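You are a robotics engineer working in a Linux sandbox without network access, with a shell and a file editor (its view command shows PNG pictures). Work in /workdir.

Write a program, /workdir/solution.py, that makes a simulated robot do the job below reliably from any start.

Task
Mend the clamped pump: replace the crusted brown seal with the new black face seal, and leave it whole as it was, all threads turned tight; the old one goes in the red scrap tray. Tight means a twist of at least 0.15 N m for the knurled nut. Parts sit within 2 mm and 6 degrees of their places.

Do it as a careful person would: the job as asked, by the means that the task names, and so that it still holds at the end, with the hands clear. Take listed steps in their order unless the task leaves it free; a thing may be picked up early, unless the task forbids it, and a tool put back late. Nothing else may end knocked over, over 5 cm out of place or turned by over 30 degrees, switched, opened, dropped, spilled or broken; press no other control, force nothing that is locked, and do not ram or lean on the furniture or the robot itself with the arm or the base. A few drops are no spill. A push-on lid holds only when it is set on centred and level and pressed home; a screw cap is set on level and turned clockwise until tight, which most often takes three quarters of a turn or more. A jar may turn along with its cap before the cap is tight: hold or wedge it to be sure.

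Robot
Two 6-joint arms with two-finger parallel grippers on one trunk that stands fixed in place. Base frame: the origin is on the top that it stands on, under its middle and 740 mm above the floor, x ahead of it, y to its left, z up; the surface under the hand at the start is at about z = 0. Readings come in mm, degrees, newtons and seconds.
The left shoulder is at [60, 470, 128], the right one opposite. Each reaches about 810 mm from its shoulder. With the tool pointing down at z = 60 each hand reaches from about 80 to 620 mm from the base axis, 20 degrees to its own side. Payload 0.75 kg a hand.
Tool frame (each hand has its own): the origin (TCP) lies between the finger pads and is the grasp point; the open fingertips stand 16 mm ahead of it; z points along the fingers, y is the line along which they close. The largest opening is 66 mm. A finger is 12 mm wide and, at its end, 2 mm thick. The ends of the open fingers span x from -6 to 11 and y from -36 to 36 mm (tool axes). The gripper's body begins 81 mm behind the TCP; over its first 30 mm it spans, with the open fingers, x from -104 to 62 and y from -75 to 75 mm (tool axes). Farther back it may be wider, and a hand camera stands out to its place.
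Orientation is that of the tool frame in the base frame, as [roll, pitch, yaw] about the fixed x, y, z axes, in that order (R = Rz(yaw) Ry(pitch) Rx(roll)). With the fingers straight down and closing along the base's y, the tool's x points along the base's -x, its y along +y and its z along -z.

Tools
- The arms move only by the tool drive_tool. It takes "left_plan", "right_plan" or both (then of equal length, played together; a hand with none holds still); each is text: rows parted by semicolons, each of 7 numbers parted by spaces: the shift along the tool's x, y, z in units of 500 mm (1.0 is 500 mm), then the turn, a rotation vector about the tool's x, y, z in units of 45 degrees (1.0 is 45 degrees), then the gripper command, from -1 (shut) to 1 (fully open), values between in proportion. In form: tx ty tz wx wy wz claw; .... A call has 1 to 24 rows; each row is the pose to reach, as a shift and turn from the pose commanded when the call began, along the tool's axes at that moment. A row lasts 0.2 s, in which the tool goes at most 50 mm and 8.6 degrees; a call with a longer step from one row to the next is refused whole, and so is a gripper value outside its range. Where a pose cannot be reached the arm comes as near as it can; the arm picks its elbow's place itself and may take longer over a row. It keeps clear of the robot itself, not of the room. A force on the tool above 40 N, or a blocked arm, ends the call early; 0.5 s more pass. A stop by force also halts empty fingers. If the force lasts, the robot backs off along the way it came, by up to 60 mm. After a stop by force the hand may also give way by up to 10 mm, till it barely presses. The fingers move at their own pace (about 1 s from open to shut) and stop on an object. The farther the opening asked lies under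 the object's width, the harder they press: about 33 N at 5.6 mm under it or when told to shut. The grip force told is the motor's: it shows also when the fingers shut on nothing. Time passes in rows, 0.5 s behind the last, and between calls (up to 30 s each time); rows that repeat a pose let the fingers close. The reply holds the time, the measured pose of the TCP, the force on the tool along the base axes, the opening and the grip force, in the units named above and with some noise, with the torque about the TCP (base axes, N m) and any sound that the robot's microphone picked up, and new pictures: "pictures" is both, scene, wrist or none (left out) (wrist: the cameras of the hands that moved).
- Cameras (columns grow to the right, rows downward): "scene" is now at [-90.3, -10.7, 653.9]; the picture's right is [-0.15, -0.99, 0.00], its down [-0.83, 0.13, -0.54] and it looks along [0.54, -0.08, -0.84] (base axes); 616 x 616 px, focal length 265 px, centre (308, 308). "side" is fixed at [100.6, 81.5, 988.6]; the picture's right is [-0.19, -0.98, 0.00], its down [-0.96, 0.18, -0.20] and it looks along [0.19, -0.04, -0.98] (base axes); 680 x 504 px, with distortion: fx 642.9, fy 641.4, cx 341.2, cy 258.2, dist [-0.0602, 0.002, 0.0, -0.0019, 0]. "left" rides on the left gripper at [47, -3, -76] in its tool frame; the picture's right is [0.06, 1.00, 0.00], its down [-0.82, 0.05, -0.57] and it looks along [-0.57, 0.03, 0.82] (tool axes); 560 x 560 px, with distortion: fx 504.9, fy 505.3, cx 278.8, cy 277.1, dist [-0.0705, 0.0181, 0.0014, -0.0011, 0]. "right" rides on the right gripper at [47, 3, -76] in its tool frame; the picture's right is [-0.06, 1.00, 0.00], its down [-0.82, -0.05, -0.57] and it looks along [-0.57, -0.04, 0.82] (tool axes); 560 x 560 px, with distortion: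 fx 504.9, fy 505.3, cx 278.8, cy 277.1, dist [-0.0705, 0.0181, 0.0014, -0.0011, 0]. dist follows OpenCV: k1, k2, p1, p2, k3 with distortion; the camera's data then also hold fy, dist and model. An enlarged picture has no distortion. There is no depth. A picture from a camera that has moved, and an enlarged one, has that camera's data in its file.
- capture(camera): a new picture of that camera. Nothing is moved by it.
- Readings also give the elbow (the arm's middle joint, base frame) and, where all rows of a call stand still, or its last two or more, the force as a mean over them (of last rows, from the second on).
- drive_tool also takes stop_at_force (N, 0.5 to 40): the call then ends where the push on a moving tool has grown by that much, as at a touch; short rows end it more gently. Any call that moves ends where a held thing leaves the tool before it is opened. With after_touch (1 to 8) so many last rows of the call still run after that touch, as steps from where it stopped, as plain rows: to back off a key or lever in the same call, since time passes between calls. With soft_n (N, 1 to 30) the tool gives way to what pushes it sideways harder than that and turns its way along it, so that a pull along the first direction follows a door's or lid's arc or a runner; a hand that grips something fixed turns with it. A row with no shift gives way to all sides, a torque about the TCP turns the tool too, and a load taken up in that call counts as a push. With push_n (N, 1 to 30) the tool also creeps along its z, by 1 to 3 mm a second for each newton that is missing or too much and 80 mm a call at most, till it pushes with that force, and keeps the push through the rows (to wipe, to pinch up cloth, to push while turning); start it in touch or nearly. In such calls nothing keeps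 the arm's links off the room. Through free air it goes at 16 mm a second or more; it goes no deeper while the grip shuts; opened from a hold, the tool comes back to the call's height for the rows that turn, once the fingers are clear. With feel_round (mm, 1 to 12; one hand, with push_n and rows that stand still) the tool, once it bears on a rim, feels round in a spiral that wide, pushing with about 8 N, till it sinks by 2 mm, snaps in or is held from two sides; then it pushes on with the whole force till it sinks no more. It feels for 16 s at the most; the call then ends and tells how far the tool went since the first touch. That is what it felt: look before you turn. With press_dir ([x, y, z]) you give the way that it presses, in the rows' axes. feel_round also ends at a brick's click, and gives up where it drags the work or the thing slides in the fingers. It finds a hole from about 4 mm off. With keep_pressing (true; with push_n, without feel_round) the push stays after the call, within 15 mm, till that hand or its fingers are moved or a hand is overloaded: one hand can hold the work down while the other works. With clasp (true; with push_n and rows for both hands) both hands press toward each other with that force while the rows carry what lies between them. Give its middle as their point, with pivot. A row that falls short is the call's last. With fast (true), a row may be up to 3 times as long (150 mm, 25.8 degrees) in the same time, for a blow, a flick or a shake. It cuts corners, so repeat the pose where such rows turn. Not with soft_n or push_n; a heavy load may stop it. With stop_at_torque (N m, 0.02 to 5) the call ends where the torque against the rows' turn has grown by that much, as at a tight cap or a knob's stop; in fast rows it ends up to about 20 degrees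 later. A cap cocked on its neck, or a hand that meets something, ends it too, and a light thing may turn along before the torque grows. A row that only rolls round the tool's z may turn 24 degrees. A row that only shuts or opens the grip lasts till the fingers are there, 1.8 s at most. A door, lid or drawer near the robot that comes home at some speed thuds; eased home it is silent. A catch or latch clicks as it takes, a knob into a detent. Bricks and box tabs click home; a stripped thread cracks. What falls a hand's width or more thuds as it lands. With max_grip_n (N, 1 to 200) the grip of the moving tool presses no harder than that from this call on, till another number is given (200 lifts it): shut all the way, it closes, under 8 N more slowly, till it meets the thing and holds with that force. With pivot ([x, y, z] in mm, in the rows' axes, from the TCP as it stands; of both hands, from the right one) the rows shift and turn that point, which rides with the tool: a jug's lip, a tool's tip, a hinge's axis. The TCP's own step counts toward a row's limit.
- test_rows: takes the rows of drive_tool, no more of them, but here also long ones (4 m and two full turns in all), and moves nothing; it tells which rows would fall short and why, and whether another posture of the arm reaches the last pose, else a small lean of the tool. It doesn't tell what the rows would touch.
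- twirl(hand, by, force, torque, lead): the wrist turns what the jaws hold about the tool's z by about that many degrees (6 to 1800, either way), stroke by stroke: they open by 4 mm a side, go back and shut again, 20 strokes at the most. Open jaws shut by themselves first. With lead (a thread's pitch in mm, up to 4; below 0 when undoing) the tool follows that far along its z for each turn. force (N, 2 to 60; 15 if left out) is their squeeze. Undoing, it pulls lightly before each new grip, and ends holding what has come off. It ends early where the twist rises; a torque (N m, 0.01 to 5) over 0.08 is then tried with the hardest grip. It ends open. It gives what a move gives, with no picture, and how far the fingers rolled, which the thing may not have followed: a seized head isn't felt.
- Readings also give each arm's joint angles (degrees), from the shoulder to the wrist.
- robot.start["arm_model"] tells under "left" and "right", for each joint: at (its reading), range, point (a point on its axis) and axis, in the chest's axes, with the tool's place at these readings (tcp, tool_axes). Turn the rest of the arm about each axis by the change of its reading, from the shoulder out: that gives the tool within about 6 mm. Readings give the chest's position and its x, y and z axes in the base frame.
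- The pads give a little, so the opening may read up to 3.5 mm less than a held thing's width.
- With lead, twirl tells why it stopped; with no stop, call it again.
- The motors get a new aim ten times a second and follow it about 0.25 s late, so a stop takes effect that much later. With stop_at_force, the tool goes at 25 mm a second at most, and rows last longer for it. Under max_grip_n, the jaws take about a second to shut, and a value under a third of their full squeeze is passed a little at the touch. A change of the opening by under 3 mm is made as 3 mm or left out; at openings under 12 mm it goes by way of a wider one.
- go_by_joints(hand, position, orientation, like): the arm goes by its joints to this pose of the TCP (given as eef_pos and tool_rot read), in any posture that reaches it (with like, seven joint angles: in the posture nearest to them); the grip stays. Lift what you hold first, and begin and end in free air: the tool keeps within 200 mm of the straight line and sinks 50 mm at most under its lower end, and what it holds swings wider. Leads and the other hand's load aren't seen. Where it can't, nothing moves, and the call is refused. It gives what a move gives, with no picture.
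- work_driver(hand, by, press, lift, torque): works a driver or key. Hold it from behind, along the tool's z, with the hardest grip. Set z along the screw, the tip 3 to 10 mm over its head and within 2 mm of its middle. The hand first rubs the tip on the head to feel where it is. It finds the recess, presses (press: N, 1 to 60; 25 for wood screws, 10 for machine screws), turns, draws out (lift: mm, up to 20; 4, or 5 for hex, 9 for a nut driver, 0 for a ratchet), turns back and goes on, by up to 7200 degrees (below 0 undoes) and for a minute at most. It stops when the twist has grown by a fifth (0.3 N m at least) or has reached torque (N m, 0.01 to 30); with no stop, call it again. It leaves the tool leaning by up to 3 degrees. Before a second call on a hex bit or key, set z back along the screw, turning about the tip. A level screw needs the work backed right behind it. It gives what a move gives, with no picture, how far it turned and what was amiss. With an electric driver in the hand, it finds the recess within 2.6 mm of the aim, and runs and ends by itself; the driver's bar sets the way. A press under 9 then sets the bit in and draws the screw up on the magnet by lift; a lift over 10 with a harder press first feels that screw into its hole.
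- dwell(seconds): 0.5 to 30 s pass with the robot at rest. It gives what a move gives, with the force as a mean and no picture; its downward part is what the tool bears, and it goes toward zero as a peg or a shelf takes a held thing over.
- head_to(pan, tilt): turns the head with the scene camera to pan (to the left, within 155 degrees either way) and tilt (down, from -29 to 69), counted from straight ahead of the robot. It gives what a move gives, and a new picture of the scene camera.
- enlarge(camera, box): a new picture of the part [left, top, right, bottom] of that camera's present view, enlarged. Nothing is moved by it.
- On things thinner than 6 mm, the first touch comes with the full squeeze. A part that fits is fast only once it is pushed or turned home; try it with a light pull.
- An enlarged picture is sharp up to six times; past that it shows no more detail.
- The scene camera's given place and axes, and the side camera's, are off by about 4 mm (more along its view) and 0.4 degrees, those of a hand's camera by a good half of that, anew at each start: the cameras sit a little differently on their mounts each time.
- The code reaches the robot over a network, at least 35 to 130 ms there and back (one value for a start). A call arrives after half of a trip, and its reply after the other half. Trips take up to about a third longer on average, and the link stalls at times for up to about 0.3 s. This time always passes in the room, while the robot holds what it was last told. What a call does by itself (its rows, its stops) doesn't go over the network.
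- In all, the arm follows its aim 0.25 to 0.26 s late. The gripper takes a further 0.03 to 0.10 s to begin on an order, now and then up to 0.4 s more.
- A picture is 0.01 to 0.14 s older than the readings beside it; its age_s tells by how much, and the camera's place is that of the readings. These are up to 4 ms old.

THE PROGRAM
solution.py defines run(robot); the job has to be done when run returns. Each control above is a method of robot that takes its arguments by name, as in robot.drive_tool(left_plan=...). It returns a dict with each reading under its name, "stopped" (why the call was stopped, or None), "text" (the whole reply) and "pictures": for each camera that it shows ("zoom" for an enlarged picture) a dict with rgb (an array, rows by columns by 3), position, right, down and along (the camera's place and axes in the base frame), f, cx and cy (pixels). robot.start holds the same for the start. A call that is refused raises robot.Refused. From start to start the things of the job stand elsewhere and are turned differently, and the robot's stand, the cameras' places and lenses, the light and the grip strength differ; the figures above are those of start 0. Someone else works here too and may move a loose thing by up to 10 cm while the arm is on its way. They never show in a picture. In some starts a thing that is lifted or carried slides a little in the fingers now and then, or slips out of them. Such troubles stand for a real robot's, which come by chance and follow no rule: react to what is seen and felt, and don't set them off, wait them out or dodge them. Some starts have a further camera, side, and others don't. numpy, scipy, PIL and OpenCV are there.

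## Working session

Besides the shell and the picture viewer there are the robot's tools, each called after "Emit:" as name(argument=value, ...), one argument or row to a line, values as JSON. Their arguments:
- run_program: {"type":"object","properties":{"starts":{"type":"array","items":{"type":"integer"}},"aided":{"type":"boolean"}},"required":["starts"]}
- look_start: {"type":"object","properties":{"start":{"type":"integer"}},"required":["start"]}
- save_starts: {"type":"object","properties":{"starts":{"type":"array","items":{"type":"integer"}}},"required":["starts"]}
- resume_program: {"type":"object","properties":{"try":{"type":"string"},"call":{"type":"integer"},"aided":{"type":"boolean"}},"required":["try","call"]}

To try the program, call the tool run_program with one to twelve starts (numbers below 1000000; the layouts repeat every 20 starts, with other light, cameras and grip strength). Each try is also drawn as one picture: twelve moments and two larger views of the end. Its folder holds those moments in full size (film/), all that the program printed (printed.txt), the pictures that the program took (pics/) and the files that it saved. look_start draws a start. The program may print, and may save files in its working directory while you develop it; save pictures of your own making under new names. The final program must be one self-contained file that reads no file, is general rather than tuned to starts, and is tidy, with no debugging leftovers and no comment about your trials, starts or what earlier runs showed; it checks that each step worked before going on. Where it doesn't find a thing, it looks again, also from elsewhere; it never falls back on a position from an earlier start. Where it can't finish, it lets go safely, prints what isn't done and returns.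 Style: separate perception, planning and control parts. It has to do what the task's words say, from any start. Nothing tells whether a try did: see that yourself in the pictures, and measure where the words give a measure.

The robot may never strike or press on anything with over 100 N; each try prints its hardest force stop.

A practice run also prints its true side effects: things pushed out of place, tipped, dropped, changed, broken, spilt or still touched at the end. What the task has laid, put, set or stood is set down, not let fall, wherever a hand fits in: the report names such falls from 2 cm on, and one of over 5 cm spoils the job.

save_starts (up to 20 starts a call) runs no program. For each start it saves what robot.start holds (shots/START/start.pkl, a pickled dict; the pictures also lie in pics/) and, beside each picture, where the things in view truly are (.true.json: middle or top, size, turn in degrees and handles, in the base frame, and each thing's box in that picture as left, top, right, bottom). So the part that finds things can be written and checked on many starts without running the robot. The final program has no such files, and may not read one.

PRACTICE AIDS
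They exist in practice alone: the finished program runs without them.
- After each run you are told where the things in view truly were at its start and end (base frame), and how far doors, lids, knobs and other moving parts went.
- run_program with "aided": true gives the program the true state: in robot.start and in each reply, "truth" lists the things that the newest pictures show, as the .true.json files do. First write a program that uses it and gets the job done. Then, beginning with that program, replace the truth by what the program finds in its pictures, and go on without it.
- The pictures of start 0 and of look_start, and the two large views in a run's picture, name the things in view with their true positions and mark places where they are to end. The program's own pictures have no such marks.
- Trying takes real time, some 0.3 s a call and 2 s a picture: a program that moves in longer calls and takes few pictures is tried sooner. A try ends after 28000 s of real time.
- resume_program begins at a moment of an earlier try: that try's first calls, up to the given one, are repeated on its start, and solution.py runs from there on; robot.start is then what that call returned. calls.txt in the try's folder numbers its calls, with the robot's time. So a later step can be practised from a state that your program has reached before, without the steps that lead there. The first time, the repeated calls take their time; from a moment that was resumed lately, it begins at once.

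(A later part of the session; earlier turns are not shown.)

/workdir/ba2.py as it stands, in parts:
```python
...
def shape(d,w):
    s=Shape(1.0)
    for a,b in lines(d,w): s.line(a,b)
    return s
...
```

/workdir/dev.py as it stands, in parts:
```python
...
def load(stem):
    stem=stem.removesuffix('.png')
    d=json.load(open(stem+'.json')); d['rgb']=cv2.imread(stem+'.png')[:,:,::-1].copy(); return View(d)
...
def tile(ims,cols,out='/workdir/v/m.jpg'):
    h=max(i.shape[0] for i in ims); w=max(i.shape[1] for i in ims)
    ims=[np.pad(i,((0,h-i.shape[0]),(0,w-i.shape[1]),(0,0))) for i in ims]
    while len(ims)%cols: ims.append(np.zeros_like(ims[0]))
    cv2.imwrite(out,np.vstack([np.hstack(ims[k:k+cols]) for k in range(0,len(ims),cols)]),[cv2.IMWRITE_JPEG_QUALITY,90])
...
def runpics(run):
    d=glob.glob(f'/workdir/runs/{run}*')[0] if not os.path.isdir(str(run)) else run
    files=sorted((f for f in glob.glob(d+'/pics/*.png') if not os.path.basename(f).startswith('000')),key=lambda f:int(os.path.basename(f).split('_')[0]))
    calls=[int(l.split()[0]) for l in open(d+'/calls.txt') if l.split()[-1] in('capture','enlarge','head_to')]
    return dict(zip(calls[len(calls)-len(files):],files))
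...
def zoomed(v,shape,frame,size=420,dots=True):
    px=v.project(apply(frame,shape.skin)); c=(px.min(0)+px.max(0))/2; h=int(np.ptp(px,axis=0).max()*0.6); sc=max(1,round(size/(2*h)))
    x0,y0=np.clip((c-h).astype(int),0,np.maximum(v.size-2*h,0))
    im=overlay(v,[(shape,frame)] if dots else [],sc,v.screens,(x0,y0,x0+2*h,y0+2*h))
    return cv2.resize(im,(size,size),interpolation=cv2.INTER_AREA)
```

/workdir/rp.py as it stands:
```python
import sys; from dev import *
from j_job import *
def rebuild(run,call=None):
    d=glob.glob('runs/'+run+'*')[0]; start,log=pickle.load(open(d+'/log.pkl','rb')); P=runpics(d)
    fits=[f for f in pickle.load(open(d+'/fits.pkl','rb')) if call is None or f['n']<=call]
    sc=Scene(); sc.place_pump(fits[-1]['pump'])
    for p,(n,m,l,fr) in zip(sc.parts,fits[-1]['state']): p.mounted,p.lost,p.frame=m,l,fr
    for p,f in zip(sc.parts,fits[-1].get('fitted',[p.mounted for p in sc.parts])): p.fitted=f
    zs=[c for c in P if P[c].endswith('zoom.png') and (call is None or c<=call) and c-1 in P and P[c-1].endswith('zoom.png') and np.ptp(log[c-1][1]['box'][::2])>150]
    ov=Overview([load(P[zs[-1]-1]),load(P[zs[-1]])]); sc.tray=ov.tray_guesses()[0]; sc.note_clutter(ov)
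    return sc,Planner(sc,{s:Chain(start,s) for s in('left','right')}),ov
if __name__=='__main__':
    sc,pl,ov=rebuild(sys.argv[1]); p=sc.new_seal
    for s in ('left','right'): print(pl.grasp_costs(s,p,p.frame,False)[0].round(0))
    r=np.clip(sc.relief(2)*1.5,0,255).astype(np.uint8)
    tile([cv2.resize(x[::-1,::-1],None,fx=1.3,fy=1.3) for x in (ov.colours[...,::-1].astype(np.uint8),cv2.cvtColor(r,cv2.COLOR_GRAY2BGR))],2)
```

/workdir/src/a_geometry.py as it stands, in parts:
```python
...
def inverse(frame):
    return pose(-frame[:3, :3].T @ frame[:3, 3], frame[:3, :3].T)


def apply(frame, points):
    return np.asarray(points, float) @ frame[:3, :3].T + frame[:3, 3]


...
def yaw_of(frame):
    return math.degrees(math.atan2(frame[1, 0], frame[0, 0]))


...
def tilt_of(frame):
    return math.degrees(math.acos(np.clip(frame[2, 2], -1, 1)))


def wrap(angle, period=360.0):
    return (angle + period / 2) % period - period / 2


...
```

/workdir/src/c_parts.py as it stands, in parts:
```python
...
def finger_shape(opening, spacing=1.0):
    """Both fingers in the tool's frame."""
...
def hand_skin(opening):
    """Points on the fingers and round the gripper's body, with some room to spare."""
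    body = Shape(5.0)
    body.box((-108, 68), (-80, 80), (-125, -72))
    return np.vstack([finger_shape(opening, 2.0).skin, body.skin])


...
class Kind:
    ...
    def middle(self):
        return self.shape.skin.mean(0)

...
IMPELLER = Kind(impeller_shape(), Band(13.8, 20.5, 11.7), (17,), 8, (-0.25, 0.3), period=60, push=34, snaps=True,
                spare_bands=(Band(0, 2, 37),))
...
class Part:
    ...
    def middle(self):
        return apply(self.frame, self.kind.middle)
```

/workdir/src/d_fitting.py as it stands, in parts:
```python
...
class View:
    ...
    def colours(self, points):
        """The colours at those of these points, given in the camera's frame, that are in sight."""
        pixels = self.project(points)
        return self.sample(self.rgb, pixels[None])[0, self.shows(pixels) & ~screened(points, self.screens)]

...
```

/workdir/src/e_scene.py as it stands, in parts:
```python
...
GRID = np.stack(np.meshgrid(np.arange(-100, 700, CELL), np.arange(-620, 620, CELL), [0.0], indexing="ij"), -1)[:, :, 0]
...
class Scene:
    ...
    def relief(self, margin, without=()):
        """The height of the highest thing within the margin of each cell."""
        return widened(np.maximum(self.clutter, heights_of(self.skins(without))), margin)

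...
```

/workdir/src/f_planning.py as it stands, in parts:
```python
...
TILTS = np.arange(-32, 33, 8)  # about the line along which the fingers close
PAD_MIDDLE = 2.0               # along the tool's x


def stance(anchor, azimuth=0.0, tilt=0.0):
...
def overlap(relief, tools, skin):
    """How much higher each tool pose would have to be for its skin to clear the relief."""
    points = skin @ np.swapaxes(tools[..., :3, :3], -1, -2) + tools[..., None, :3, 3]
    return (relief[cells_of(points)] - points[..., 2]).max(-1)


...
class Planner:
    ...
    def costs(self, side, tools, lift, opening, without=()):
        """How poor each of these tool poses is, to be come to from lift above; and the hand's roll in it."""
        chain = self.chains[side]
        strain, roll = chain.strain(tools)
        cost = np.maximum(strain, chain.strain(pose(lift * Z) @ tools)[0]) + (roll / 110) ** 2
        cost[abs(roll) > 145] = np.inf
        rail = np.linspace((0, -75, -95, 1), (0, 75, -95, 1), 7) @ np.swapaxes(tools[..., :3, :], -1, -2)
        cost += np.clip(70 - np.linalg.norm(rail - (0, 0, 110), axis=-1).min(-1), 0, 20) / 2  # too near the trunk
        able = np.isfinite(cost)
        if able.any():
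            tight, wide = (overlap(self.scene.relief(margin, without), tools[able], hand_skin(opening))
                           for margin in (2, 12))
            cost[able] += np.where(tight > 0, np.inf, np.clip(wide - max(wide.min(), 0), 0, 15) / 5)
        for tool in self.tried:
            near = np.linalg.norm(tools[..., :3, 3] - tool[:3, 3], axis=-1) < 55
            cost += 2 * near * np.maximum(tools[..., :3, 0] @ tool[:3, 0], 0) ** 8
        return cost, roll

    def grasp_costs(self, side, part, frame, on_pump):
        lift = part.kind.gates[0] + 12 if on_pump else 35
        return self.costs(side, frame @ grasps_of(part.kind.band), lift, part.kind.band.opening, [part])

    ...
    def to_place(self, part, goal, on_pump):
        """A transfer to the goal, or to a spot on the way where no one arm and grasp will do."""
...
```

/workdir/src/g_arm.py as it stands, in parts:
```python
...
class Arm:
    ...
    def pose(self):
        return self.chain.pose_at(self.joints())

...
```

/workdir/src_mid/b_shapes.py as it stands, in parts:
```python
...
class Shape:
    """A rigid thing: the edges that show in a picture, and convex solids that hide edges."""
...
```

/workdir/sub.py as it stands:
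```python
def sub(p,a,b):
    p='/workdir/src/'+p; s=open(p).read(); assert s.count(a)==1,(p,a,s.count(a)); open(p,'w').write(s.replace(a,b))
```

```bash
cd /workdir && sed -n '/DROP new seal/,$p' runs/030_start113/notes.txt | grep -v "match_any\|polished" | head -40 | cut -c1-200; cat > t27.py <<'E'
from rp import *
sc,pl,ov=rebuild('030_start113'); p=sc.new_seal; p.lost=False
print(p.middle,tilt_of(p.frame))
for s in ('left','right'): print(pl.grasp_costs(s,p,p.frame,False)[0].round(0))
r=np.clip(sc.relief(2)*1.5,0,255).astype(np.uint8)
tile([cv2.resize(x[::-1,::-1],None,fx=1.3,fy=1.3) for x in (ov.colours[...,::-1].astype(np.uint8),cv2.cvtColor(r,cv2.COLOR_GRAY2BGR))],2)
E
python3 t27.py
```

```text
303 556 DROP new seal [279.81  45.41 114.49]
305 558   grip 0.0 25.6 45
305 558 TROUBLE injected
308 566   at left [260. 380. 291.] [-0.5  0.7 -0.7]
311 571   at left [261.  65. 174.] [ 0.7 -0.9 -0.9]
313 571 TROUBLE the new seal is not near [280.  46.  74.]
314 586   at left [260. 380. 291.] [-0.4 -0.6  0.2]
315 591   at right [370. -45.  89.] [ 0.  -0.4  1.1]
317 591   seek new seal [416.24 -18.67   0.  ] 8 found [411.83 -17.67   5.49] tilt 174 sure True
318 602   at right [ 260. -380.  291.] [1.6 0.2 0.5]
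320 602  righting new seal 180 [411.83 -17.67   6.68]  inf None
320 602 TROUBLE there is no way to carry the new seal
323 613   at right [379. -74.  80.] [-1.1  0.3  0.8]
325 613   seek new seal [411.83 -17.67   0.  ] 6 found [413.28 -14.93   4.43] tilt 178 sure False
326 621   at right [381. -72.  79.] [-0.3  0.4  0.1]
328 621   seek new seal [413.28 -14.93  -1.09] 1 found [411.72 -17.4    6.81] tilt 179 sure False
329 630   at right [ 260. -380.  291.] [-0.   0.5  0.1]
331 630  righting new seal 180 [411.72 -17.4    6.68]  inf None
331 630 TROUBLE there is no way to carry the new seal
335 646   at right [410. -18. 104.] [-0.1 -0.7 -0.8]
337 646   seek new seal [411.72 -17.4    0.  ] 6 found [411.15 -17.51   8.04] tilt 179 sure True
339 663   at right [ 260. -380.  291.] [-0.2 -0.2  0. ]
341 663  righting new seal 180 [411.15 -17.51   6.68]  inf None
341 663 TROUBLE there is no way to carry the new seal
344 674   at right [365. -64.  80.] [ 0.9 -0.2  0.3]
346 674   seek new seal [411.15 -17.51   0.  ] 7 found [411.9  -18.07   6.74] tilt 179 sure False
348 688   at right [410. -18. 105.] [-0.4 -0.4 -1.4]
350 688   seek new seal [411.9  -18.07   1.23] 1 found [411.13 -17.38   7.87] tilt 178 sure True
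352 702   at right [ 260. -380.  291.] [0.6 0.2 0.5]
354 702  righting new seal 180 [411.13 -17.38   6.68]  inf None
354 702 TROUBLE there is no way to carry the new seal
358 716   at right [410. -17. 104.] [-0.6 -0.1  3. ]
360 716   seek new seal [411.13 -17.38   0.  ] 7 found [411.46 -17.48   7.93] tilt 179 sure True
362 730   at right [ 260. -380.  291.] [ 1.  -0.4  0.1]
364 730  righting new seal 180 [411.46 -17.48   6.68]  inf None
364 730 TROUBLE there is no way to carry the new seal
364 730 TROUBLE it didn't work in several tries
[411.13 -17.38   6.68] 180.0
[[inf inf inf inf inf inf inf inf inf inf inf inf inf inf inf inf inf inf inf inf inf inf inf inf]
 [inf inf inf inf inf inf inf inf inf inf inf inf inf inf inf inf inf inf inf inf inf inf inf inf]
 [inf inf inf inf inf inf inf inf inf inf inf inf inf inf inf inf inf inf inf inf inf inf inf inf]
 [inf inf inf inf inf inf inf inf inf inf inf inf inf inf inf inf inf inf inf inf inf inf inf inf]
 [inf inf inf inf inf inf inf inf inf inf inf inf inf inf inf inf inf inf inf inf inf inf inf inf]
 [inf inf inf inf inf inf inf inf inf inf inf inf inf inf inf inf inf inf inf inf inf inf inf inf]
 [inf inf inf inf inf inf inf inf inf inf inf inf inf inf inf inf inf inf inf inf inf inf inf inf]
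 [inf inf inf inf inf inf inf inf inf inf inf inf inf inf inf inf inf inf inf inf inf inf inf inf]
 [inf inf inf inf inf inf inf inf inf inf inf inf inf inf inf inf inf inf inf inf inf inf inf inf]]
[[inf inf inf inf inf inf inf inf inf inf inf inf inf inf inf inf inf inf inf inf inf inf inf inf]
 [inf inf inf inf inf inf inf inf inf inf inf inf inf inf inf inf inf inf inf inf inf inf inf inf]
 [inf inf inf inf inf inf inf inf inf inf inf inf inf inf inf inf inf inf inf inf inf inf inf inf]
 [inf inf inf inf inf inf inf inf inf inf inf inf inf inf inf inf inf inf inf inf inf inf inf inf]
 [inf inf inf inf inf inf inf inf inf inf inf inf inf inf inf inf inf inf inf inf inf inf inf inf]
 [inf inf inf inf inf inf inf inf inf inf inf inf inf inf inf inf inf inf inf inf inf inf inf inf]
 [inf inf inf inf inf inf inf inf inf inf inf inf inf inf inf inf inf inf inf inf inf inf inf inf]
 [inf inf inf inf inf inf inf inf inf inf inf inf inf inf inf inf inf inf inf inf inf inf inf inf]
 [inf inf inf inf inf inf inf inf inf inf inf inf inf inf inf inf inf inf inf inf inf inf inf inf]]
```

View /workdir/v/m.jpg

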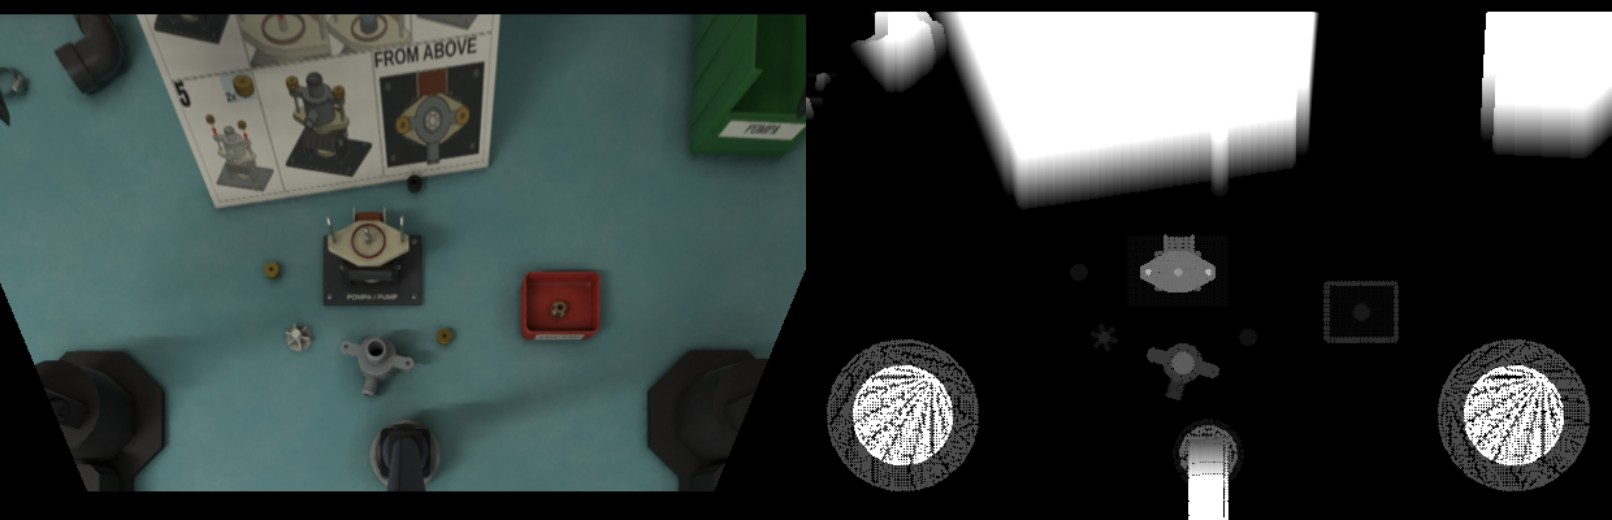

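```bash
cd /workdir && for s in 122 125 130; do echo == $s; grep -v "match_any\|polished" runs/030_start$s/notes.txt | grep -B9 -A6 "TROUBLE.*\(no way\|come off\|out of reach\|not where\)" | cut -c1-180; done
```

```text
== 122
81 144    TEXT drive_tool heard: thud | stopped in row 6 (left hand): the held thing left the tool; the commanded pose is now the measured one
82 145 TROUBLE the left arm stopped: stopped in row 6 (left hand): the held thing left the tool; the commanded pose is now the measured one
84 151   at left [260. 380. 291.] [-0.1  0.4 -1.1]
87 155   at left [275. 170. 212.] [ 0.5  0.3 -0.6]
89 155 TROUBLE the left nut is not near [288. 147. 112.]
90 162   at left [358. 200. 100.] [0.4 0.7 0.8]
92 162   seek left nut [365.   173.55   0.  ] 7 found [356.15 175.71   8.15] tilt 89 sure True
93 172   at left [260. 380. 291.] [ 1.1  0.3 -0.3]
95 172  righting left nut 90 [356.15 175.71  10.72]  inf None
95 172 TROUBLE there is no way to carry the left nut
98 181   at left [333. 162. 100.] [ 0.1  0.4 -0.1]
100 181   seek left nut [356.15 175.71   0.  ] 8 found [355.8  176.93  10.23] tilt 89 sure True
101 190   at left [260. 380. 291.] [-0.3 -0.5  0.2]
103 190  righting left nut 90 [355.8  176.93  10.72] left 18.6 Band(low=4, high=12, width=20.3) 60 [418.62 185.17   7.74] lean 25 14
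104 199   at left [364. 175.  48.] [ 0.4  0.1 -0.3]
105 199       locate nut 0.96 80 [ 0.26 -0.07 -1.07 -0.02 -0.09  0.32] 90
--
289 550   at right [272.  42. 157.] [0.9 0.9 1.3]
290 550       fix open 0.89 509 [-0.1  -0.08 -0.23  0.04 -0.14 -0.02] 0
290 550   errors right [-0.52 -0.56  0.29  2.25 -1.23  3.56 -0.52 -2.05 -0.57]
291 553   at right [286.  97. 123.] [-0.  -0.6  4. ]
292 553       fix open 0.87 309 [-0.57  0.25  0.54  0.4  -0.25  0.03] 0
292 553       locate old 0.74 142 [ 0.06 -0.12 -0.03 -0.5  -0.6   0.3 ] 0
294 555       fix open 0.84 296 [ 0.05  0.29 -0.02  0.08  0.02  0.08] 0
294 555       locate old 0.73 138 [-0.09 -0.37  0.14 -0.1  -0.36  0.17] 0
302 567   grip 19.7 33.3 7
303 569 TROUBLE the old seal doesn't come off
307 578   at right [ 260. -380.  291.] [-0.3  1.6 -2.2]
310 582   at left [274. 124. 174.] [0.3 0.5 0.3]
312 582   seek old seal [287.88 100.52  74.  ] 13 found [287.6  101.42  80.74] tilt 0 sure True
313 593   at left [260. 380. 291.] [ 0.6 -0.7 -0.8]
315 593  plan old seal right 7.8 final from [287.58 101.44  75.22] to [ 224.93 -180.29    4.  ] az 71 90 tilt -24
317 600   at right [286.  98. 124.] [ 1.3  0.6 -2.9]
== 125
474 819       locate nut 0.93 114 [ 0.02 -0.47 -0.87 -0.46  0.05  0.03] 0
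474 819   gauge 1.14
478 825   grip 20.5 17.2 -154
482 831   rise 0.35
483 833 STEP put_on ['right nut']
484 837   at left [260. 380. 291.] [ 0.4  0.5 -3.1]
486 837  plan right nut right 0.4 final from [  99.66 -118.11   -0.26] to [181.66 -41.69 112.  ] az 135 120 tilt 0
488 844   at right [  98. -117.   49.] [-0.1 -0.9  1.5]
489 844       locate nut 0.18 9 [ 6.12 24.12  8.14  0.05 -0.04 -0.  ] 0
489 844 TROUBLE the right nut is not where it was
491 852   at right [ 260. -380.  291.] [ 0.7  1.7 -1.7]
494 857   at right [ 89. -71.  95.] [1.8 1.3 1.5]
496 857   seek right nut [ 99.95 -32.22   0.  ] 4 found [101.63 -33.34   5.46] tilt 3 sure True
497 865   at right [ 260. -380.  291.] [ 3.1 -1.6 -0.4]
499 865  plan right nut left 24.6 final from [101.58 -33.32   0.  ] to [120. 160.   0.] az -120 -135 tilt 24
499 865  plan right nut left 24.6 relay from [101.58 -33.32   0.  ] to [120. 160.   0.] az -120 -135 tilt 24
--
502 879       locate nut 0.93 79 [-1.36 -0.88  3.27  0.1  -0.04  0.  ] 0
504 881       locate nut 0.94 80 [ 0.08 -0.19 -0.43  0.22 -0.14  0.01] 0
510 890   grip 20.8 32.9 30
512 892       regard nut 1.0 74 [ 0.63 -0.16 -0.18  0.02 -0.03  0.  ] 0
512 892   held right nut [-1.81  0.07 21.77] tilt 0.4 w 20.8
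514 902   at left [115. 155.  43.] [ 0.3 -1.2  0.8]
515 902       regard nut 0.99 73 [-0.02  0.03  0.11 -0.01 -0.05 -0.02] 0
515 902   held right nut [-1.75  0.03 21.68] tilt 0.4 w 20.8
519 908    TEXT drive_tool left hand out of reach, approached as far as the arm can: row 1 (row 1: the arm would meet the robot's body; short by 3.0 mm and 0.0 degrees)
520 909 TROUBLE the left arm stopped: out of reach
522 916   at left [260. 380. 291.] [-0.3  1.9 -0.4]
526 924   at left [113. 160.  39.] [-1.4  0.2 -0.3]
533 936   lower -0.5 [-1.12 -0.91 -0.47 -0.66 -0.07  0.41] [-2.4, 6.8, 11.1]
538 947   at left [260. 380. 291.] [ 0.8 -0.7  0.6]
541 952   at left [101. 184. 100.] [0.4 1.  0.4]
543 952   seek right nut [120.2  164.64   0.  ] 4 found [120.57 160.32   4.17] tilt 1 sure True
== 130
274 515   lower 0.7 [0.54 2.46 0.67 0.01 0.11 0.12] [-1.7, 0.1, 10.3]
278 519       locate old 0.85 164 [-0.17 -0.51  0.67  0.1  -0.74 -0.2 ] 0
278 519 STEP put_on ['new seal']
279 523   at right [ 260. -380.  291.] [1.4 0.7 0.5]
281 523  plan new seal left 2.7 final from [81.81 48.71  0.  ] to [186.28   1.72  74.  ] az -86 -105 tilt -16
282 528   at left [82. 50. 50.] [ 1.4  1.6 -2.8]
283 528       locate new 0.84 163 [-0.15  0.27  1.59 -0.78 -0.42  0.1 ] 0
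285 530       locate new 0.85 161 [-0.19 -0.15  0.36 -0.93 -0.17  0.04] 0
286 532    TEXT drive_tool left hand out of reach, approached as far as the arm can: row 4 (row 4: the arm would meet the robot's body; short by 5.0 mm and 0.0 degrees)
287 532 TROUBLE the left arm stopped: out of reach
288 537   at left [260. 380. 291.] [0.8 0.5 0.2]
292 537  plan new seal left 4.7 final from [81.38 49.83  0.31] to [186.28   1.72  74.  ] az -86 -105 tilt -16
293 543   at left [81. 52. 50.] [0.5 3.7 0.7]
294 543       locate new 0.81 155 [ 0.09 -0.2  -0.26 -0.67 -0.32  0.1 ] 0
296 545       locate new 0.82 157 [ 0.   -0.06  0.16 -0.79 -0.15  0.07] 0
297 546    TEXT drive_tool left hand out of reach, approached as far as the arm can: row 2 (row 2: the arm would meet the robot's body; short by 5.0 mm and 0.0 degrees)
298 547 TROUBLE the left arm stopped: out of reach
299 552   at left [260. 380. 291.] [-0.6 -1.2  0.1]
303 552  plan new seal right 5.2 final from [81.38 50.08  0.08] to [186.28   1.72  74.  ] az 64 75 tilt 8
305 559   at right [83. 54. 50.] [-1.1 -0.6  2.6]
306 559       locate new 0.89 169 [ 1.72  0.92 -0.35  0.58 -0.88 -0.06] 0
308 561       locate new 0.84 160 [ 0.15 -0.63 -0.11 -0.48 -0.42 -0.13] 0
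312 567   grip 19.7 33.0 24
```

```bash
cd /workdir && cat > t28.py <<'E'
from dev import *
from g_arm import *
import re
bad=[];good=[]
for d in sorted(glob.glob('runs/0*')):
    if not os.path.exists(d+'/log.pkl'): continue
    try: start,log=pickle.load(open(d+'/log.pkl','rb'))
    except Exception: continue
    for i,(n,k,r) in enumerate(log):
        if n!='drive_tool' or not isinstance(r,dict) or 'left_eef_pos' not in r: continue
        side='left' if 'left_plan' in k else 'right'
        P=pose(r[side+'_eef_pos'],Rotation.from_euler('xyz',r[side+'_tool_rot'],True).as_matrix())
        if "robot's body" in r['text'] or 'the arm would meet' in r['text']:
            m=re.findall(r'row \d+: [^)]*',r['text']); bad.append((d,i+1,side,P,m[:1],r[side+'_joint angles']))
        elif np.hypot(*P[:2,3])<230 and P[2,3]<200: good.append((d,i+1,side,P))
pickle.dump((bad,good),open('body.pkl','wb'))
for b in bad: print(b[0],b[1],b[2],b[3][:3,3].round(),'az',round(wrap(yaw_of(b[3])-180)),'tilt',round(180-tilt_of(b[3])),b[4],b[5])
print(len(good))
E
python3 t28.py
```

```text
runs/023_start50 288 left [74. 40. 48.] az -75 tilt 10 ["row 1: the arm would meet the robot's body; short by 3.0 mm and 0.0 degrees"] [89.1, 16.0, 0.0, 105.2, -2.7, 49.1, 15.9]
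runs/023_start50 298 right [73. 60. 26.] az 104 tilt 3 ["row 4: the arm would meet the robot's body; short by 6.0 mm and 0.0 degrees"] [88.6, 39.5, 0.0, 69.0, 0.1, 68.9, -15.2]
runs/023_start50 308 left [74. 40. 36.] az -90 tilt 10 ["row 2: the arm would meet the robot's body; short by 6.0 mm and 0.0 degrees"] [88.1, 17.0, 0.0, 106.3, 0.1, 46.5, -1.6]
runs/023_start59 274 left [95. 48. 35.] az -77 tilt 4 ["row 3: the arm would meet the robot's body; short by 6.0 mm and 0.0 degrees"] [87.3, 21.7, 0.0, 98.5, -4.9, 60.5, 12.6]
runs/025_start59 270 left [95. 52. 31.] az -167 tilt 4 ["row 2: the arm would meet the robot's body; short by 5.0 mm and 0.0 degrees"] [83.5, 21.0, 0.0, 100.5, 4.3, 58.4, -86.1]
runs/026_start64 216 left [-74. 411. 110.] az -141 tilt 24 ["row 3: the arm would meet the robot's body; short by 18.0 mm and 6.0 degrees"] [147.7, -19.5, 0.0, 136.8, 6.2, 85.9, 5.6]
runs/026_start64 235 left [-73. 411. 110.] az -165 tilt 22 ["row 6: the arm would meet the robot's body; short by 14.0 mm and 6.0 degrees"] [156.6, -20.2, 0.0, 136.8, -0.4, 85.4, -8.0]
runs/026_start64 261 left [-74. 415. 112.] az -168 tilt 22 ["row 6: the arm would meet the robot's body; short by 8.0 mm and 4.0 degrees"] [158.3, -20.4, 0.0, 136.8, -0.6, 85.9, -8.6]
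runs/026_start64 289 left [-72. 404. 110.] az -127 tilt 24 ["row 24: the arm would meet the robot's body; short by 18.0 mm and 6.0 degrees"] [140.8, -20.3, 0.0, 137.6, 9.3, 85.1, 12.3]
runs/029_start119 314 left [228. 511.  69.] az -54 tilt 42 ["row 16: the arm would meet the robot's body; short by 7.0 mm and 0.0 degrees"] [-55.0, -12.1, 0.0, 148.7, 36.5, 73.1, -132.5]
runs/029_start119 357 left [219. 381.  58.] az -92 tilt 37 ["row 3: the arm would meet the robot's body; short by 4.0 mm and 0.0 degrees"] [-9.7, -18.0, 0.0, 153.4, 39.9, 62.9, -127.3]
runs/029_start119 455 left [166. 436. 106.] az -14 tilt 32 ["row 4: the arm would meet the robot's body; short by 6.0 mm and 0.0 degrees"] [21.3, -18.3, 0.0, 139.9, -2.1, 90.9, 6.1]
runs/030_start125 519 left [112. 144.  23.] az -136 tilt 22 ["row 1: the arm would meet the robot's body; short by 3.0 mm and 0.0 degrees"] [91.0, 16.6, 0.0, 112.9, -18.4, 66.6, -35.2]
runs/030_start130 286 left [74. 41. 28.] az -86 tilt 18 ["row 4: the arm would meet the robot's body; short by 5.0 mm and 0.0 degrees"] [88.4, 14.4, 0.0, 114.0, -1.1, 33.8, 3.1]
runs/030_start130 297 left [72. 41. 33.] az -86 tilt 18 ["row 2: the arm would meet the robot's body; short by 5.0 mm and 0.0 degrees"] [88.7, 13.7, 0.0, 113.7, -1.2, 34.6, 3.6]
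9628
```

```bash
cd /workdir && cat > t29.py <<'E'
from dev import *
from scipy.optimize import least_squares, differential_evolution
bad,good=pickle.load(open('body.pkl','rb'))
B=np.array([b[3] for b in bad if np.hypot(*b[3][:2,3])<230]); G=np.array([g[3] for g in good])
# trunk's points in tool frames
for name,pt in (('z60',(0,0,60)),('z128',(0,0,128))):
    print(name); 
    for P in B: print('  ',apply(inverse(P),pt).round())
def dist(P,z,box):
    pts=np.c_[np.zeros((9,2)),np.linspace(z[0],z[1],9),np.ones(9)]
    q=(np.linalg.inv(P)@pts.T)[:,:3]   # n,3,9
    lo,hi=np.array(box[0])[None,:,None],np.array(box[1])[None,:,None]
    return np.linalg.norm(np.maximum(np.maximum(lo-q,q-hi),0),axis=1).min(1)
for z in ((110,110),(0,128),(128,128),(60,128),(0,200),(0,60)):
  for box in (((0,-75,-95),(0,75,-95)),((-104,-75,-111),(62,75,-81)),((-30,-75,-150),(30,75,-81))):
    b,g=dist(B,z,box),dist(G,z,box); print(z,box,b.round(),np.percentile(g,[0,0.2,1,3]).round())
E
python3 t29.py
```

```text
z60
   [-21. -82.  -8.]
   [ 40.  85. -36.]
   [-43. -74. -17.]
   [ -25. -101.  -33.]
   [-106.   30.  -23.]
   [-154.   28. -102.]
   [-45. -77. -20.]
   [-42. -75. -14.]
z128
   [-32. -82. -75.]
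   [  37.   84. -104.]
   [-55. -74. -84.]
   [ -26.  -96. -101.]
   [-110.   29.  -91.]
   [-128.   30. -165.]
   [-65. -77. -84.]
   [-63. -75. -79.]
(110, 110) ((0, -75, -95), (0, 75, -95)) [ 48.  40.  59.  36. 111. 145.  66.  67.] [40. 47. 67. 81.]
(110, 110) ((-104, -75, -111), (62, 75, -81)) [25.  9. 15. 22. 10. 48. 14. 19.] [ 1. 10. 27. 45.]
(110, 110) ((-30, -75, -150), (30, 75, -81)) [ 25.  12.  26.  22.  79. 105.  33.  34.] [12. 26. 43. 63.]
(0, 128) ((0, -75, -95), (0, 75, -95)) [ 39.  39.  56.  34. 110. 145.  66.  65.] [33. 44. 64. 78.]
(0, 128) ((-104, -75, -111), (62, 75, -81)) [ 9.  9.  0. 21.  6. 43.  2.  2.] [ 0.  8. 23. 41.]
(0, 128) ((-30, -75, -150), (30, 75, -81)) [10. 11. 25. 21. 79. 99. 33. 33.] [10. 25. 40. 61.]
(128, 128) ((0, -75, -95), (0, 75, -95)) [ 39.  39.  56.  34. 110. 146.  66.  65.] [33. 47. 66. 79.]
(128, 128) ((-104, -75, -111), (62, 75, -81)) [ 9.  9.  0. 21.  6. 59.  2.  2.] [ 0.  9. 23. 42.]
(128, 128) ((-30, -75, -150), (30, 75, -81)) [10. 11. 25. 21. 80. 99. 35. 34.] [10. 25. 41. 61.]
(60, 128) ((0, -75, -95), (0, 75, -95)) [ 39.  38.  56.  34. 110. 145.  66.  65.] [33. 44. 64. 78.]
(60, 128) ((-104, -75, -111), (62, 75, -81)) [ 9.  9.  0. 21.  6. 43.  2.  2.] [ 0.  8. 23. 41.]
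(60, 128) ((-30, -75, -150), (30, 75, -81)) [10. 11. 24. 21. 79. 99. 33. 32.] [10. 25. 40. 61.]
(0, 200) ((0, -75, -95), (0, 75, -95)) [ 37.  38.  56.  33. 110. 145.  66.  65.] [19. 43. 62. 71.]
(0, 200) ((-104, -75, -111), (62, 75, -81)) [ 7.  9.  0. 21.  6. 44.  2.  0.] [ 0.  8. 16. 28.]
(0, 200) ((-30, -75, -150), (30, 75, -81)) [10. 10. 24. 17. 80. 96. 35. 33.] [ 8. 22. 38. 54.]
(0, 60) ((0, -75, -95), (0, 75, -95)) [ 90.  72.  89.  72. 128. 154.  88.  91.] [ 62.  74.  88. 104.]
(0, 60) ((-104, -75, -111), (62, 75, -81)) [73. 46. 64. 55. 58. 50. 61. 67.] [24. 39. 54. 67.]
(0, 60) ((-30, -75, -150), (30, 75, -81)) [ 73.  47.  65.  55.  96. 124.  63.  68.] [44. 50. 66. 82.]
```

```bash
cd /workdir && sed -i "s/good.append((d,i+1,side,P))/good.append((d,i+1,side,P,r[side+'_gripper_width']))/; s/r\[side+'_joint angles'\]))/r[side+'_joint angles'],r[side+'_gripper_width']))/" t28.py && python3 t28.py >/dev/null && cat > t29.py <<'E'
from dev import *
bad,good=pickle.load(open('body.pkl','rb'))
bad=[b for b in bad if np.hypot(*b[3][:2,3])<230]
from functools import lru_cache
@lru_cache(None)
def fs(w): return finger_shape(w,3.0).skin
body=Shape(5.0); body.box((-104,62),(-75,75),(-111,-81)); body=body.skin
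rear=Shape(4.0); rear.box((-104,0),(-30,30),(-111,-81)); rear=rear.skin
rail=Shape(4.0); rail.box((-25,25),(-75,75),(-111,-81)); rail=rail.skin
def cyl(p,h): return np.hypot(np.maximum(np.hypot(p[:,0],p[:,1])-42,0),np.maximum(p[:,2]-h,0)).min()
for h in (62,80,100):
  for name,sk in (('fing',None),('body',body),('rear',rear),('rail',rail)):
    f=lambda e: cyl(apply(e[3],fs(round(e[-1]/4)*4) if sk is None else sk),h)
    b=np.array([f(e) for e in bad]); g=np.array([f(e) for e in good if np.hypot(*e[3][:2,3])<170])
    print(h,name,b.round(),np.sort(g)[[0,2,5,10,30,100]].round())
E
python3 t29.py
```

```text
62 fing [10.  6.  5. 19. 43. 89.  5.  6.] [ 6.  7.  8. 10. 16. 31.]
62 body [64. 42. 55. 48. 54. 10. 47. 52.] [12. 12. 13. 14. 19. 35.]
62 rear [69. 51. 59. 57. 54. 10. 53. 58.] [27. 28. 37. 38. 39. 51.]
62 rail [64. 43. 55. 48. 66. 89. 47. 52.] [19. 19. 21. 23. 28. 44.]
80 fing [ 3.  0.  0. 10. 38. 88.  0.  0.] [ 0.  2.  3.  4.  9. 23.]
80 body [46. 24. 37. 30. 36.  4. 29. 35.] [ 0.  0.  1.  6. 11. 19.]
80 rear [52. 36. 41. 42. 36.  4. 37. 41.] [10. 11. 20. 21. 23. 37.]
80 rail [46. 25. 37. 30. 54. 82. 29. 35.] [ 7.  8. 10. 11. 18. 30.]
100 fing [ 0.  0.  0.  6. 36. 88.  0.  0.] [ 0.  0.  0.  1.  7. 19.]
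100 body [27.  4. 17. 10. 16.  1. 10. 16.] [0. 0. 0. 0. 0. 4.]
100 rear [34. 25. 23. 29. 16.  1. 20. 24.] [ 2.  3.  3.  3.  5. 18.]
100 rail [27.  5. 17. 10. 44. 76. 11. 16.] [ 0.  0.  0.  0.  4. 17.]
```

```bash
cd /workdir && python3 - <<'E'
from sub import sub
sub('f_planning.py','''        rail = np.linspace((0, -75, -95, 1), (0, 75, -95, 1), 7) @ np.swapaxes(tools[..., :3, :], -1, -2)
        cost += np.clip(70 - np.linalg.norm(rail - (0, 0, 110), axis=-1).min(-1), 0, 20) / 2  # too near the trunk
        able = np.isfinite(cost)
        if able.any():
            tight, wide = (overlap(self.scene.relief(margin, without), tools[able], hand_skin(opening))
                           for margin in (2, 12))
            cost[able] += np.where(tight > 0, np.inf, np.clip(wide - max(wide.min(), 0), 0, 15) / 5)
''','''        able = np.isfinite(cost)
        if able.any():
            tight, wide, own = (overlap(relief, tools[able], hand_skin(opening))
                                for relief in (self.scene.relief(2, without), self.scene.relief(12, without), TRUNK))
            cost[able] += np.where(tight > 0, np.inf, np.clip(wide - max(wide.min(), 0), 0, 15) / 5)
            cost[able] += np.clip(own, 0, 24) / 3
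''')
sub('f_planning.py','''PAD_MIDDLE = 2.0               # along the tool's x
''','''PAD_MIDDLE = 2.0               # along the tool's x
TRUNK = np.interp(np.hypot(GRID[..., 0], GRID[..., 1]), (22, 26, 54, 58), (150, 85, 85, 0))  # the arms shun this
''')
E
cat > t30.py <<'E'
from rp import *
bad,good=pickle.load(open('body.pkl','rb'))
bad=[b for b in bad if np.hypot(*b[3][:2,3])<230]
print([round(float(overlap(TRUNK,b[3],hand_skin(32)))) for b in bad])
for run in sorted(glob.glob('runs/030*'))+sorted(glob.glob('runs/029_start11[4-9]'))+['runs/029_start120','runs/029_start121']:
    fits=pickle.load(open(run+'/fits.pkl','rb'))
    n=[f['n'] for f in fits if f['name']=='new' and f['who']=='locate']
    if not n: continue
    sc,pl,ov=rebuild(run[5:],n[0]); p=sc.new_seal
    t=pl.to_place(p,sc.pump@p.seat,True); T=p.frame@t.grasp
    print(run,p.middle.round(),t.side,round(t.cost,1),t.final,'az',round(wrap(yaw_of(T)-180)),'tilt',round(180-tilt_of(T)),round(float(overlap(TRUNK,T,hand_skin(32)))))
E
python3 t30.py
```

```text
[28, 55, 37, 49, 42, 36, 41, 37]
runs/030_start113 [342. 161.   6.] left 3.4 True az -75 tilt 0 -2
runs/030_start122 [345. 260.   6.] left 0.1 True az -45 tilt 0 -2
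runs/030_start123 [122. 174.   6.] left 0.3 True az -74 tilt 0 -2
runs/030_start124 [324.  94.   6.] left 2.7 True az -45 tilt 8 -2
runs/030_start125 [229. 149.   6.] left 1.9 True az -180 tilt 0 -2
runs/030_start126 [115. 162.   6.] left 0.7 True az -75 tilt 0 -2
runs/030_start127 [150. -64.   6.] left 1.3 True az -150 tilt 0 -2
runs/030_start128 [356. 275.   6.] left 2.6 True az 73 tilt 0 -2
runs/030_start129 [106. 186.   6.] left 0.3 True az -79 tilt 0 -2
runs/030_start130 [82. 49.  6.] right 5.1 True az 64 tilt 8 -2
runs/030_start131 [190. 151.   6.] left 0.4 True az -60 tilt 0 -2
runs/030_start132 [ 309. -143.    6.] right 2.8 True az 4 tilt 16 -2
runs/029_start114 [117. 226.   6.] left 3.4 True az -123 tilt 0 -2
runs/029_start115 [109. 172.   6.] left 0.1 True az -74 tilt 0 -2
runs/029_start116 [287. -19.   6.] right 1.2 True az 0 tilt 8 -2
runs/029_start117 [350. 128.   6.] left 0.3 True az -85 tilt 0 -2
runs/029_start118 [222.  15.   6.] right 3.3 True az 105 tilt 0 -2
runs/029_start119 [99. 54.  6.] left 3.2 True az -69 tilt 0 -2
runs/029_start120 [320. 114.   6.] left 4.8 True az -64 tilt 16 -2
runs/029_start121 [220. 102.   6.] right 2.5 True az 75 tilt 16 -2
```

```bash
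cd /workdir && python3 - <<'E'
from sub import sub
sub('f_planning.py','''TRUNK = np.interp(np.hypot(GRID[..., 0], GRID[..., 1]), (22, 26, 54, 58), (150, 85, 85, 0))  # the arms shun this
''','''# The robot keeps its hands above these heights round its trunk.
TRUNK = np.interp(np.hypot(GRID[..., 0], GRID[..., 1]), (22, 26, 54, 58), (150, 85, 85, 0))
''')
E
for s in 126 127; do echo == $s; sed -n '/DROP impeller/,/STEP/p' runs/030_start$s/notes.txt | grep -v "match_any\|polished" | cut -c1-180 | head -70; done
```

```text
== 126
223 408 DROP impeller [232.85  50.84 146.08]
225 411   grip 0.0 26.1 6
225 411 TROUBLE injected
227 417   at left [260. 380. 291.] [-1.3 -0.7  0.2]
230 422   at left [208.  67. 186.] [ 1.6 -2.7  1.8]
232 422   seek impeller [231.76  53.91  86.  ] 15 found [228.27  55.83  89.08] tilt 135 sure True
233 442   at left [260. 380. 291.] [-1.1 -1.  -1.3]
235 442  righting impeller 135 [228.29  55.87  89.09] left 21.0 Band(low=0, high=2, width=37) 30 [277.31 -80.01   9.49] lean 53 55
236 456   at left [235.  57. 128.] [2.3 1.4 0.1]
237 456       locate impeller 0.38 106 [  5.48   1.7    1.22 -14.55   6.15  14.59] 135
237 456 TROUBLE the impeller is not where it was
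238 461   at left [260. 380. 291.] [ 0.7 -0.5 -0.5]
241 464   at right [ 260. -380.  291.] [ 0.   0.3 -0.4]
243 466   fingers right 0.99 [-1.48  0.53 -1.48 -0.22 -0.09 -0.28]
244 468   at right [ 260. -380.  291.] [-1.   0.6  0.6]
246 469   fingers right 0.99 [-1.73  0.52 -0.95 -0.21 -0.06 -0.3 ]
247 474   at right [183.   6. 202.] [-0.8  0.8  0. ]
248 474       fix open 0.88 649 [-10.78   7.05   2.91   2.51   2.52  -1.84] 0
249 477   at right [192.  31. 165.] [-0.8 -0.8  1.1]
250 477       fix open 0.88 610 [ 0.08 -0.22 -0.34  0.04 -0.11 -0.04] 0
250 477   errors right [ 0.46  0.28  0.07 -2.77  1.43 -1.73 -0.75  6.39  0.13]
251 481   at right [221.  15. 181.] [ 0.1 -0.9  1.6]
253 481   seek impeller [231.76  53.91  86.  ] 14 found [229.85  48.13  88.34] tilt 118 sure True
254 505   at right [ 260. -380.  291.] [ 0.7  0.8 -0.1]
256 505  righting impeller 118 [229.85  48.13  88.34] left 14.0 Band(low=0, high=2, width=37) 30 [277.31 -79.99   9.49] lean 33 55
258 522   at left [232.  51. 133.] [ 0.1 -1.4  0.9]
259 522       locate impeller 0.32 77 [ 10.9   16.98  -0.32  -2.67 -17.59   9.12] 118
259 522 TROUBLE the impeller is not where it was
261 529   at left [260. 380. 291.] [-0.9  0.5 -0.8]
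265 536   at left [245.  77. 186.] [0.4 0.4 1.9]
267 536   seek impeller [231.76  53.91  86.  ] 14 found [238.08  64.86 106.89] tilt 134 sure False
268 561   at left [228. 104. 197.] [ 0.1  0.5 -0.3]
270 561   seek impeller [238.08  64.86 101.47] 1 found [228.49  71.88 107.34] tilt 120 sure False
271 573   at left [260. 380. 291.] [ 0.4 -0.5 -0.7]
273 573  righting impeller 120 [228.53  71.9  107.33] right 18.2 Band(low=0, high=2, width=37) 30 [217.67 -81.38   9.49] lean 55 37
275 592   at right [231.  66. 148.] [ 0.4 -1.6  1.5]
276 592       locate impeller 0.31 93 [-9.39  1.33 14.71  1.91 -7.13 -2.77] 120
276 592 TROUBLE the impeller is not where it was
278 600   at right [ 260. -380.  291.] [ 1.2 -0.7  0.9]
281 606   at left [202. 118.  94.] [-0.9  2.1 -0.3]
283 606 TROUBLE the impeller is not near [229.  72.   5.]
284 623   at left [ 75.  23. 103.] [ 0.6 -1.6  0.6]
286 623   seek impeller [85.94 16.52  0.  ] 5 found [81.33 14.6  15.82] tilt 144 sure True
287 636   at left [260. 380. 291.] [-1.1 -0.5 -1.5]
289 636  righting impeller 141 [81.37 14.62 15.66] right 26.2 Band(low=0, high=2, width=37) 60 [ 75.95 -82.36  16.44] lean 48 38
291 654   at right [84. 12. 55.] [ 0.7 -0.8 -1.7]
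292 654       locate impeller 0.79 162 [-0.66  1.82  0.11  3.27  0.08 -0.31] 141
294 655       locate impeller 0.78 160 [-0.08  0.12 -0.19  3.33  0.24 -0.03] 141
300 665   grip 35.0 32.5 -105
304 679   at right [ 71. -88.  43.] [-0.7 -0.8 -1.2]
311 690   lower -2.1 [ 0.04  1.41 -2.15  0.65 -0.12  0.29] [-1.3, -3.6, 6.0]
316 704   at right [ 260. -380.  291.] [ 1.7  1.2 -1.8]
319 710   at right [  42. -111.   95.] [ 0.7  0.7 -0.4]
321 710   seek impeller [ 70.9  -82.58   0.  ] 7 found [ 68.35 -83.32   4.54] tilt 1 sure True
321 710 STEP scrap []
== 127
321 558 DROP impeller [236.29   3.34 159.47]
323 561   grip 0.0 25.6 -21
323 561 TROUBLE injected
325 566   at left [260. 380. 291.] [ 3.3  0.6 -0.1]
328 571   at right [231. -23. 186.] [ 1.2 -0.3 -0.4]
330 571   seek impeller [237.76   3.49  86.  ] 13 found [234.65  -8.23 105.2 ] tilt 135 sure False
331 592   at right [211. -22. 200.] [-0.6  0.1  0.7]
333 592   seek impeller [234.65  -8.23  99.78] 1 found [226.75  -4.77 107.8 ] tilt 134 sure False
334 603   at right [ 260. -380.  291.] [-0.2  0.1 -0.8]
336 603  righting impeller 134 [226.76  -4.73 107.83] left 17.3 Band(low=0, high=2, width=37) 30 [ 137.67 -158.66    9.49] lean 49 55
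337 619   at left [232.  -2. 148.] [-0.8  0.7 -0.9]
338 619       locate impeller 0.37 94 [ 16.03  10.6   -6.42  10.23  10.44 -13.84] 134
338 619 TROUBLE the impeller is not where it was
339 624   at left [260. 380. 291.] [-0.4 -1.6  0.7]
342 630   at left [238.  30. 186.] [0.2 0.4 0.2]
344 630   seek impeller [237.76   3.49  86.  ] 13 found [237.04  15.91 105.02] tilt 141 sure False
345 654   at left [260. 380. 291.] [-0.7 -1.1 -0.3]
347 661   at right [257. -19. 195.] [ 0.  -0.2 -0.8]
349 661   seek impeller [237.04  15.91  99.6 ] 1 found [240.27  -1.03  88.35] tilt 128 sure True
351 676   at right [187. -15. 101.] [ 1.6 -0.3  0.1]
353 676   seek impeller [226.76  -4.73   5.3 ] 13 found [186.43   4.97  23.17] tilt 72 sure False
354 697   at right [ 260. -380.  291.] [ 0.  -0.3 -0.4]
355 702   at left [158.  34. 113.] [-0.2  0.6 -1.6]
357 702   seek impeller [186.43   4.97  17.75] 1 found [209.    17.75  42.14] tilt 58 sure False
358 711   at left [260. 380. 291.] [0.4 1.9 0.1]
359 716   at right [ 94. -71.  95.] [-1.9  0.1 -2.4]
361 716   seek impeller [114.75 -35.6    0.  ] 5 found [110.83 -34.58  15.12] tilt 144 sure False
362 727   at right [ 260. -380.  291.] [-0.   1.8  1.5]
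364 733   at left [ 85. -28. 110.] [-0.9  1.6  0.6]
366 733   seek impeller [110.83 -34.58   9.7 ] 1 found [111.96 -34.72  14.35] tilt 145 sure True
367 745   at left [260. 380. 291.] [ 1.5 -0.1 -1.3]
369 745  righting impeller 141 [112.   -34.71  15.66] right 24.8 Band(low=0, high=2, width=37) 60 [  78.81 -104.55   16.19] lean 53 33
371 762   at right [109. -36.  54.] [ 3.  -0.9 -1.1]
372 762       locate impeller 0.66 135 [ 0.44  1.37 -0.84  2.87 -1.59 -1.28] 141
374 764       locate impeller 0.59 126 [-0.19 -0.47  0.36  2.67 -1.44  0.23] 141
374 764 TROUBLE the impeller is not where it was
376 774   at right [ 260. -380.  291.] [ 0.7 -0.8 -1. ]
379 779   at left [102.   6.  95.] [-1.2 -1.1  1.2]
381 779   seek impeller [112.49 -33.12   0.  ] 6 found [111.94 -35.66  14.63] tilt 145 sure True
382 788   at left [260. 380. 291.] [-1.9  1.   0.9]
384 788  righting impeller 145 [111.97 -35.63  16.1 ] right 22.5 Band(low=0, high=2, width=37) 60 [  75.95 -102.37   16.44] lean 47 40
386 805   at right [115. -39.  55.] [ 0.7 -0.4  0.2]
387 805       locate impeller 0.74 122 [ -1.48   2.33  -1.47  -0.56  -9.34 -21.4 ] 145
387 805 TROUBLE the right arm can't reach along its way
389 815   at right [ 260. -380.  291.] [ 0.7 -0.6 -0.4]
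393 815  righting impeller 141 [110.06 -33.23  14.61] right 31.0 Band(low=0, high=2, width=37) 60 [  75.47 -101.24   16.44] lean 48 38
395 831   at right [107. -36.  54.] [-1.5  1.3  1. ]
396 831       locate impeller 0.71 125 [ 2.88  1.67 -1.21  1.69 -5.1  -5.85] 141
398 833       locate impeller 0.68 123 [-0.75 -2.3   1.53  2.29 -1.17  4.64] 141
402 840   grip 35.3 33.3 118
406 856   at right [  70. -106.   42.] [-0.2 -1.1 -0.3]
413 868   lower -1.9 [-0.29  2.15 -1.93  0.4  -0.58  0.69] [-1.6, -4.6, 6.2]
418 880   at right [ 260. -380.  291.] [ 1.2 -0.2 -1.1]
422 887   at right [  30. -123.   95.] [-2.1 -0.9  0. ]
424 887   seek impeller [  65.47 -102.55    0.  ] 6 found [  65.64 -101.4     3.85] tilt 1 sure True
424 887  plan impeller right 3.5 final from [  65.63 -101.42    0.  ] to [237.76   3.49  86.  ] az 149 16 tilt -8
426 903   at right [  65. -101.   59.] [-0.2 -0.7 -0.4]
427 903       locate impeller 0.86 275 [-1.73 -0.5  -0.17  0.53  0.39 -0.07] 0
429 905       locate impeller 0.83 229 [-0.08  0.04 -0.07  0.43  0.36  0.04] 0
431 908   grip 11.6 33.3 -66
433 910       regard impeller 0.73 146 [ 0.72  0.14  0.31  0.24 -0.22 -0.2 ] 1
433 910       regard impeller 0.77 156 [ 0.79  0.13  0.33  0.32 -0.45 -0.24] 1
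433 910       regard impeller 0.77 154 [ 0.02 -0.02  0.11  0.04  0.14 -0.  ] 0
433 910   held impeller [ 4.46 -0.15 30.17] tilt 0.5 w 11.6
435 919   at right [238.   4. 143.] [-0.5  0.   0.6]
436 919       regard impeller 0.73 146 [-0.17  0.06 -0.24 -0.07  0.2   0.2 ] 0
436 919       regard impeller 0.73 145 [-0.21  0.06 -0.27 -0.1   0.4   0.19] 0
436 919       regard impeller 0.74 151 [ 0.01 -0.02  0.01 -0.03 -0.04  0.03] 1
436 919   held impeller [ 4.64 -0.04 30.39] tilt 0.4 w 11.6
436 919       fix open 0.84 260 [ 0.75 -1.89 -0.35 -0.47 -0.08 -0.12] 0
```

```bash
cd /workdir && cat > t31.py <<'E'
from dev import *
ims=[]
for run,calls in (('030_start126',(232,253,267,270)),('030_start127',(330,333,349,353))):
    P=runpics(run); fits=pickle.load(open('runs/'+run+'/fits.pkl','rb'))
    for c in calls:
        fs=[f for f in fits if f['n']==c]; f=max(fs,key=lambda f:f['share']*f['count'])
        v=load(P[c]); v.eye=f['eye']; print(run,c,round(f['share'],2),f['count'],len(IMPELLER.shape.points))
        ims.append(zoomed(v,IMPELLER.shape,f['frame']))
tile(ims,4)
E
python3 t31.py
```

```text
030_start126 232 0.88 183 531
030_start126 253 0.82 179 531
030_start126 267 0.72 147 531
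030_start126 270 0.7 151 531
030_start127 330 0.7 143 531
030_start127 333 0.71 147 531
030_start127 349 0.85 182 531
030_start127 353 0.64 139 531
```

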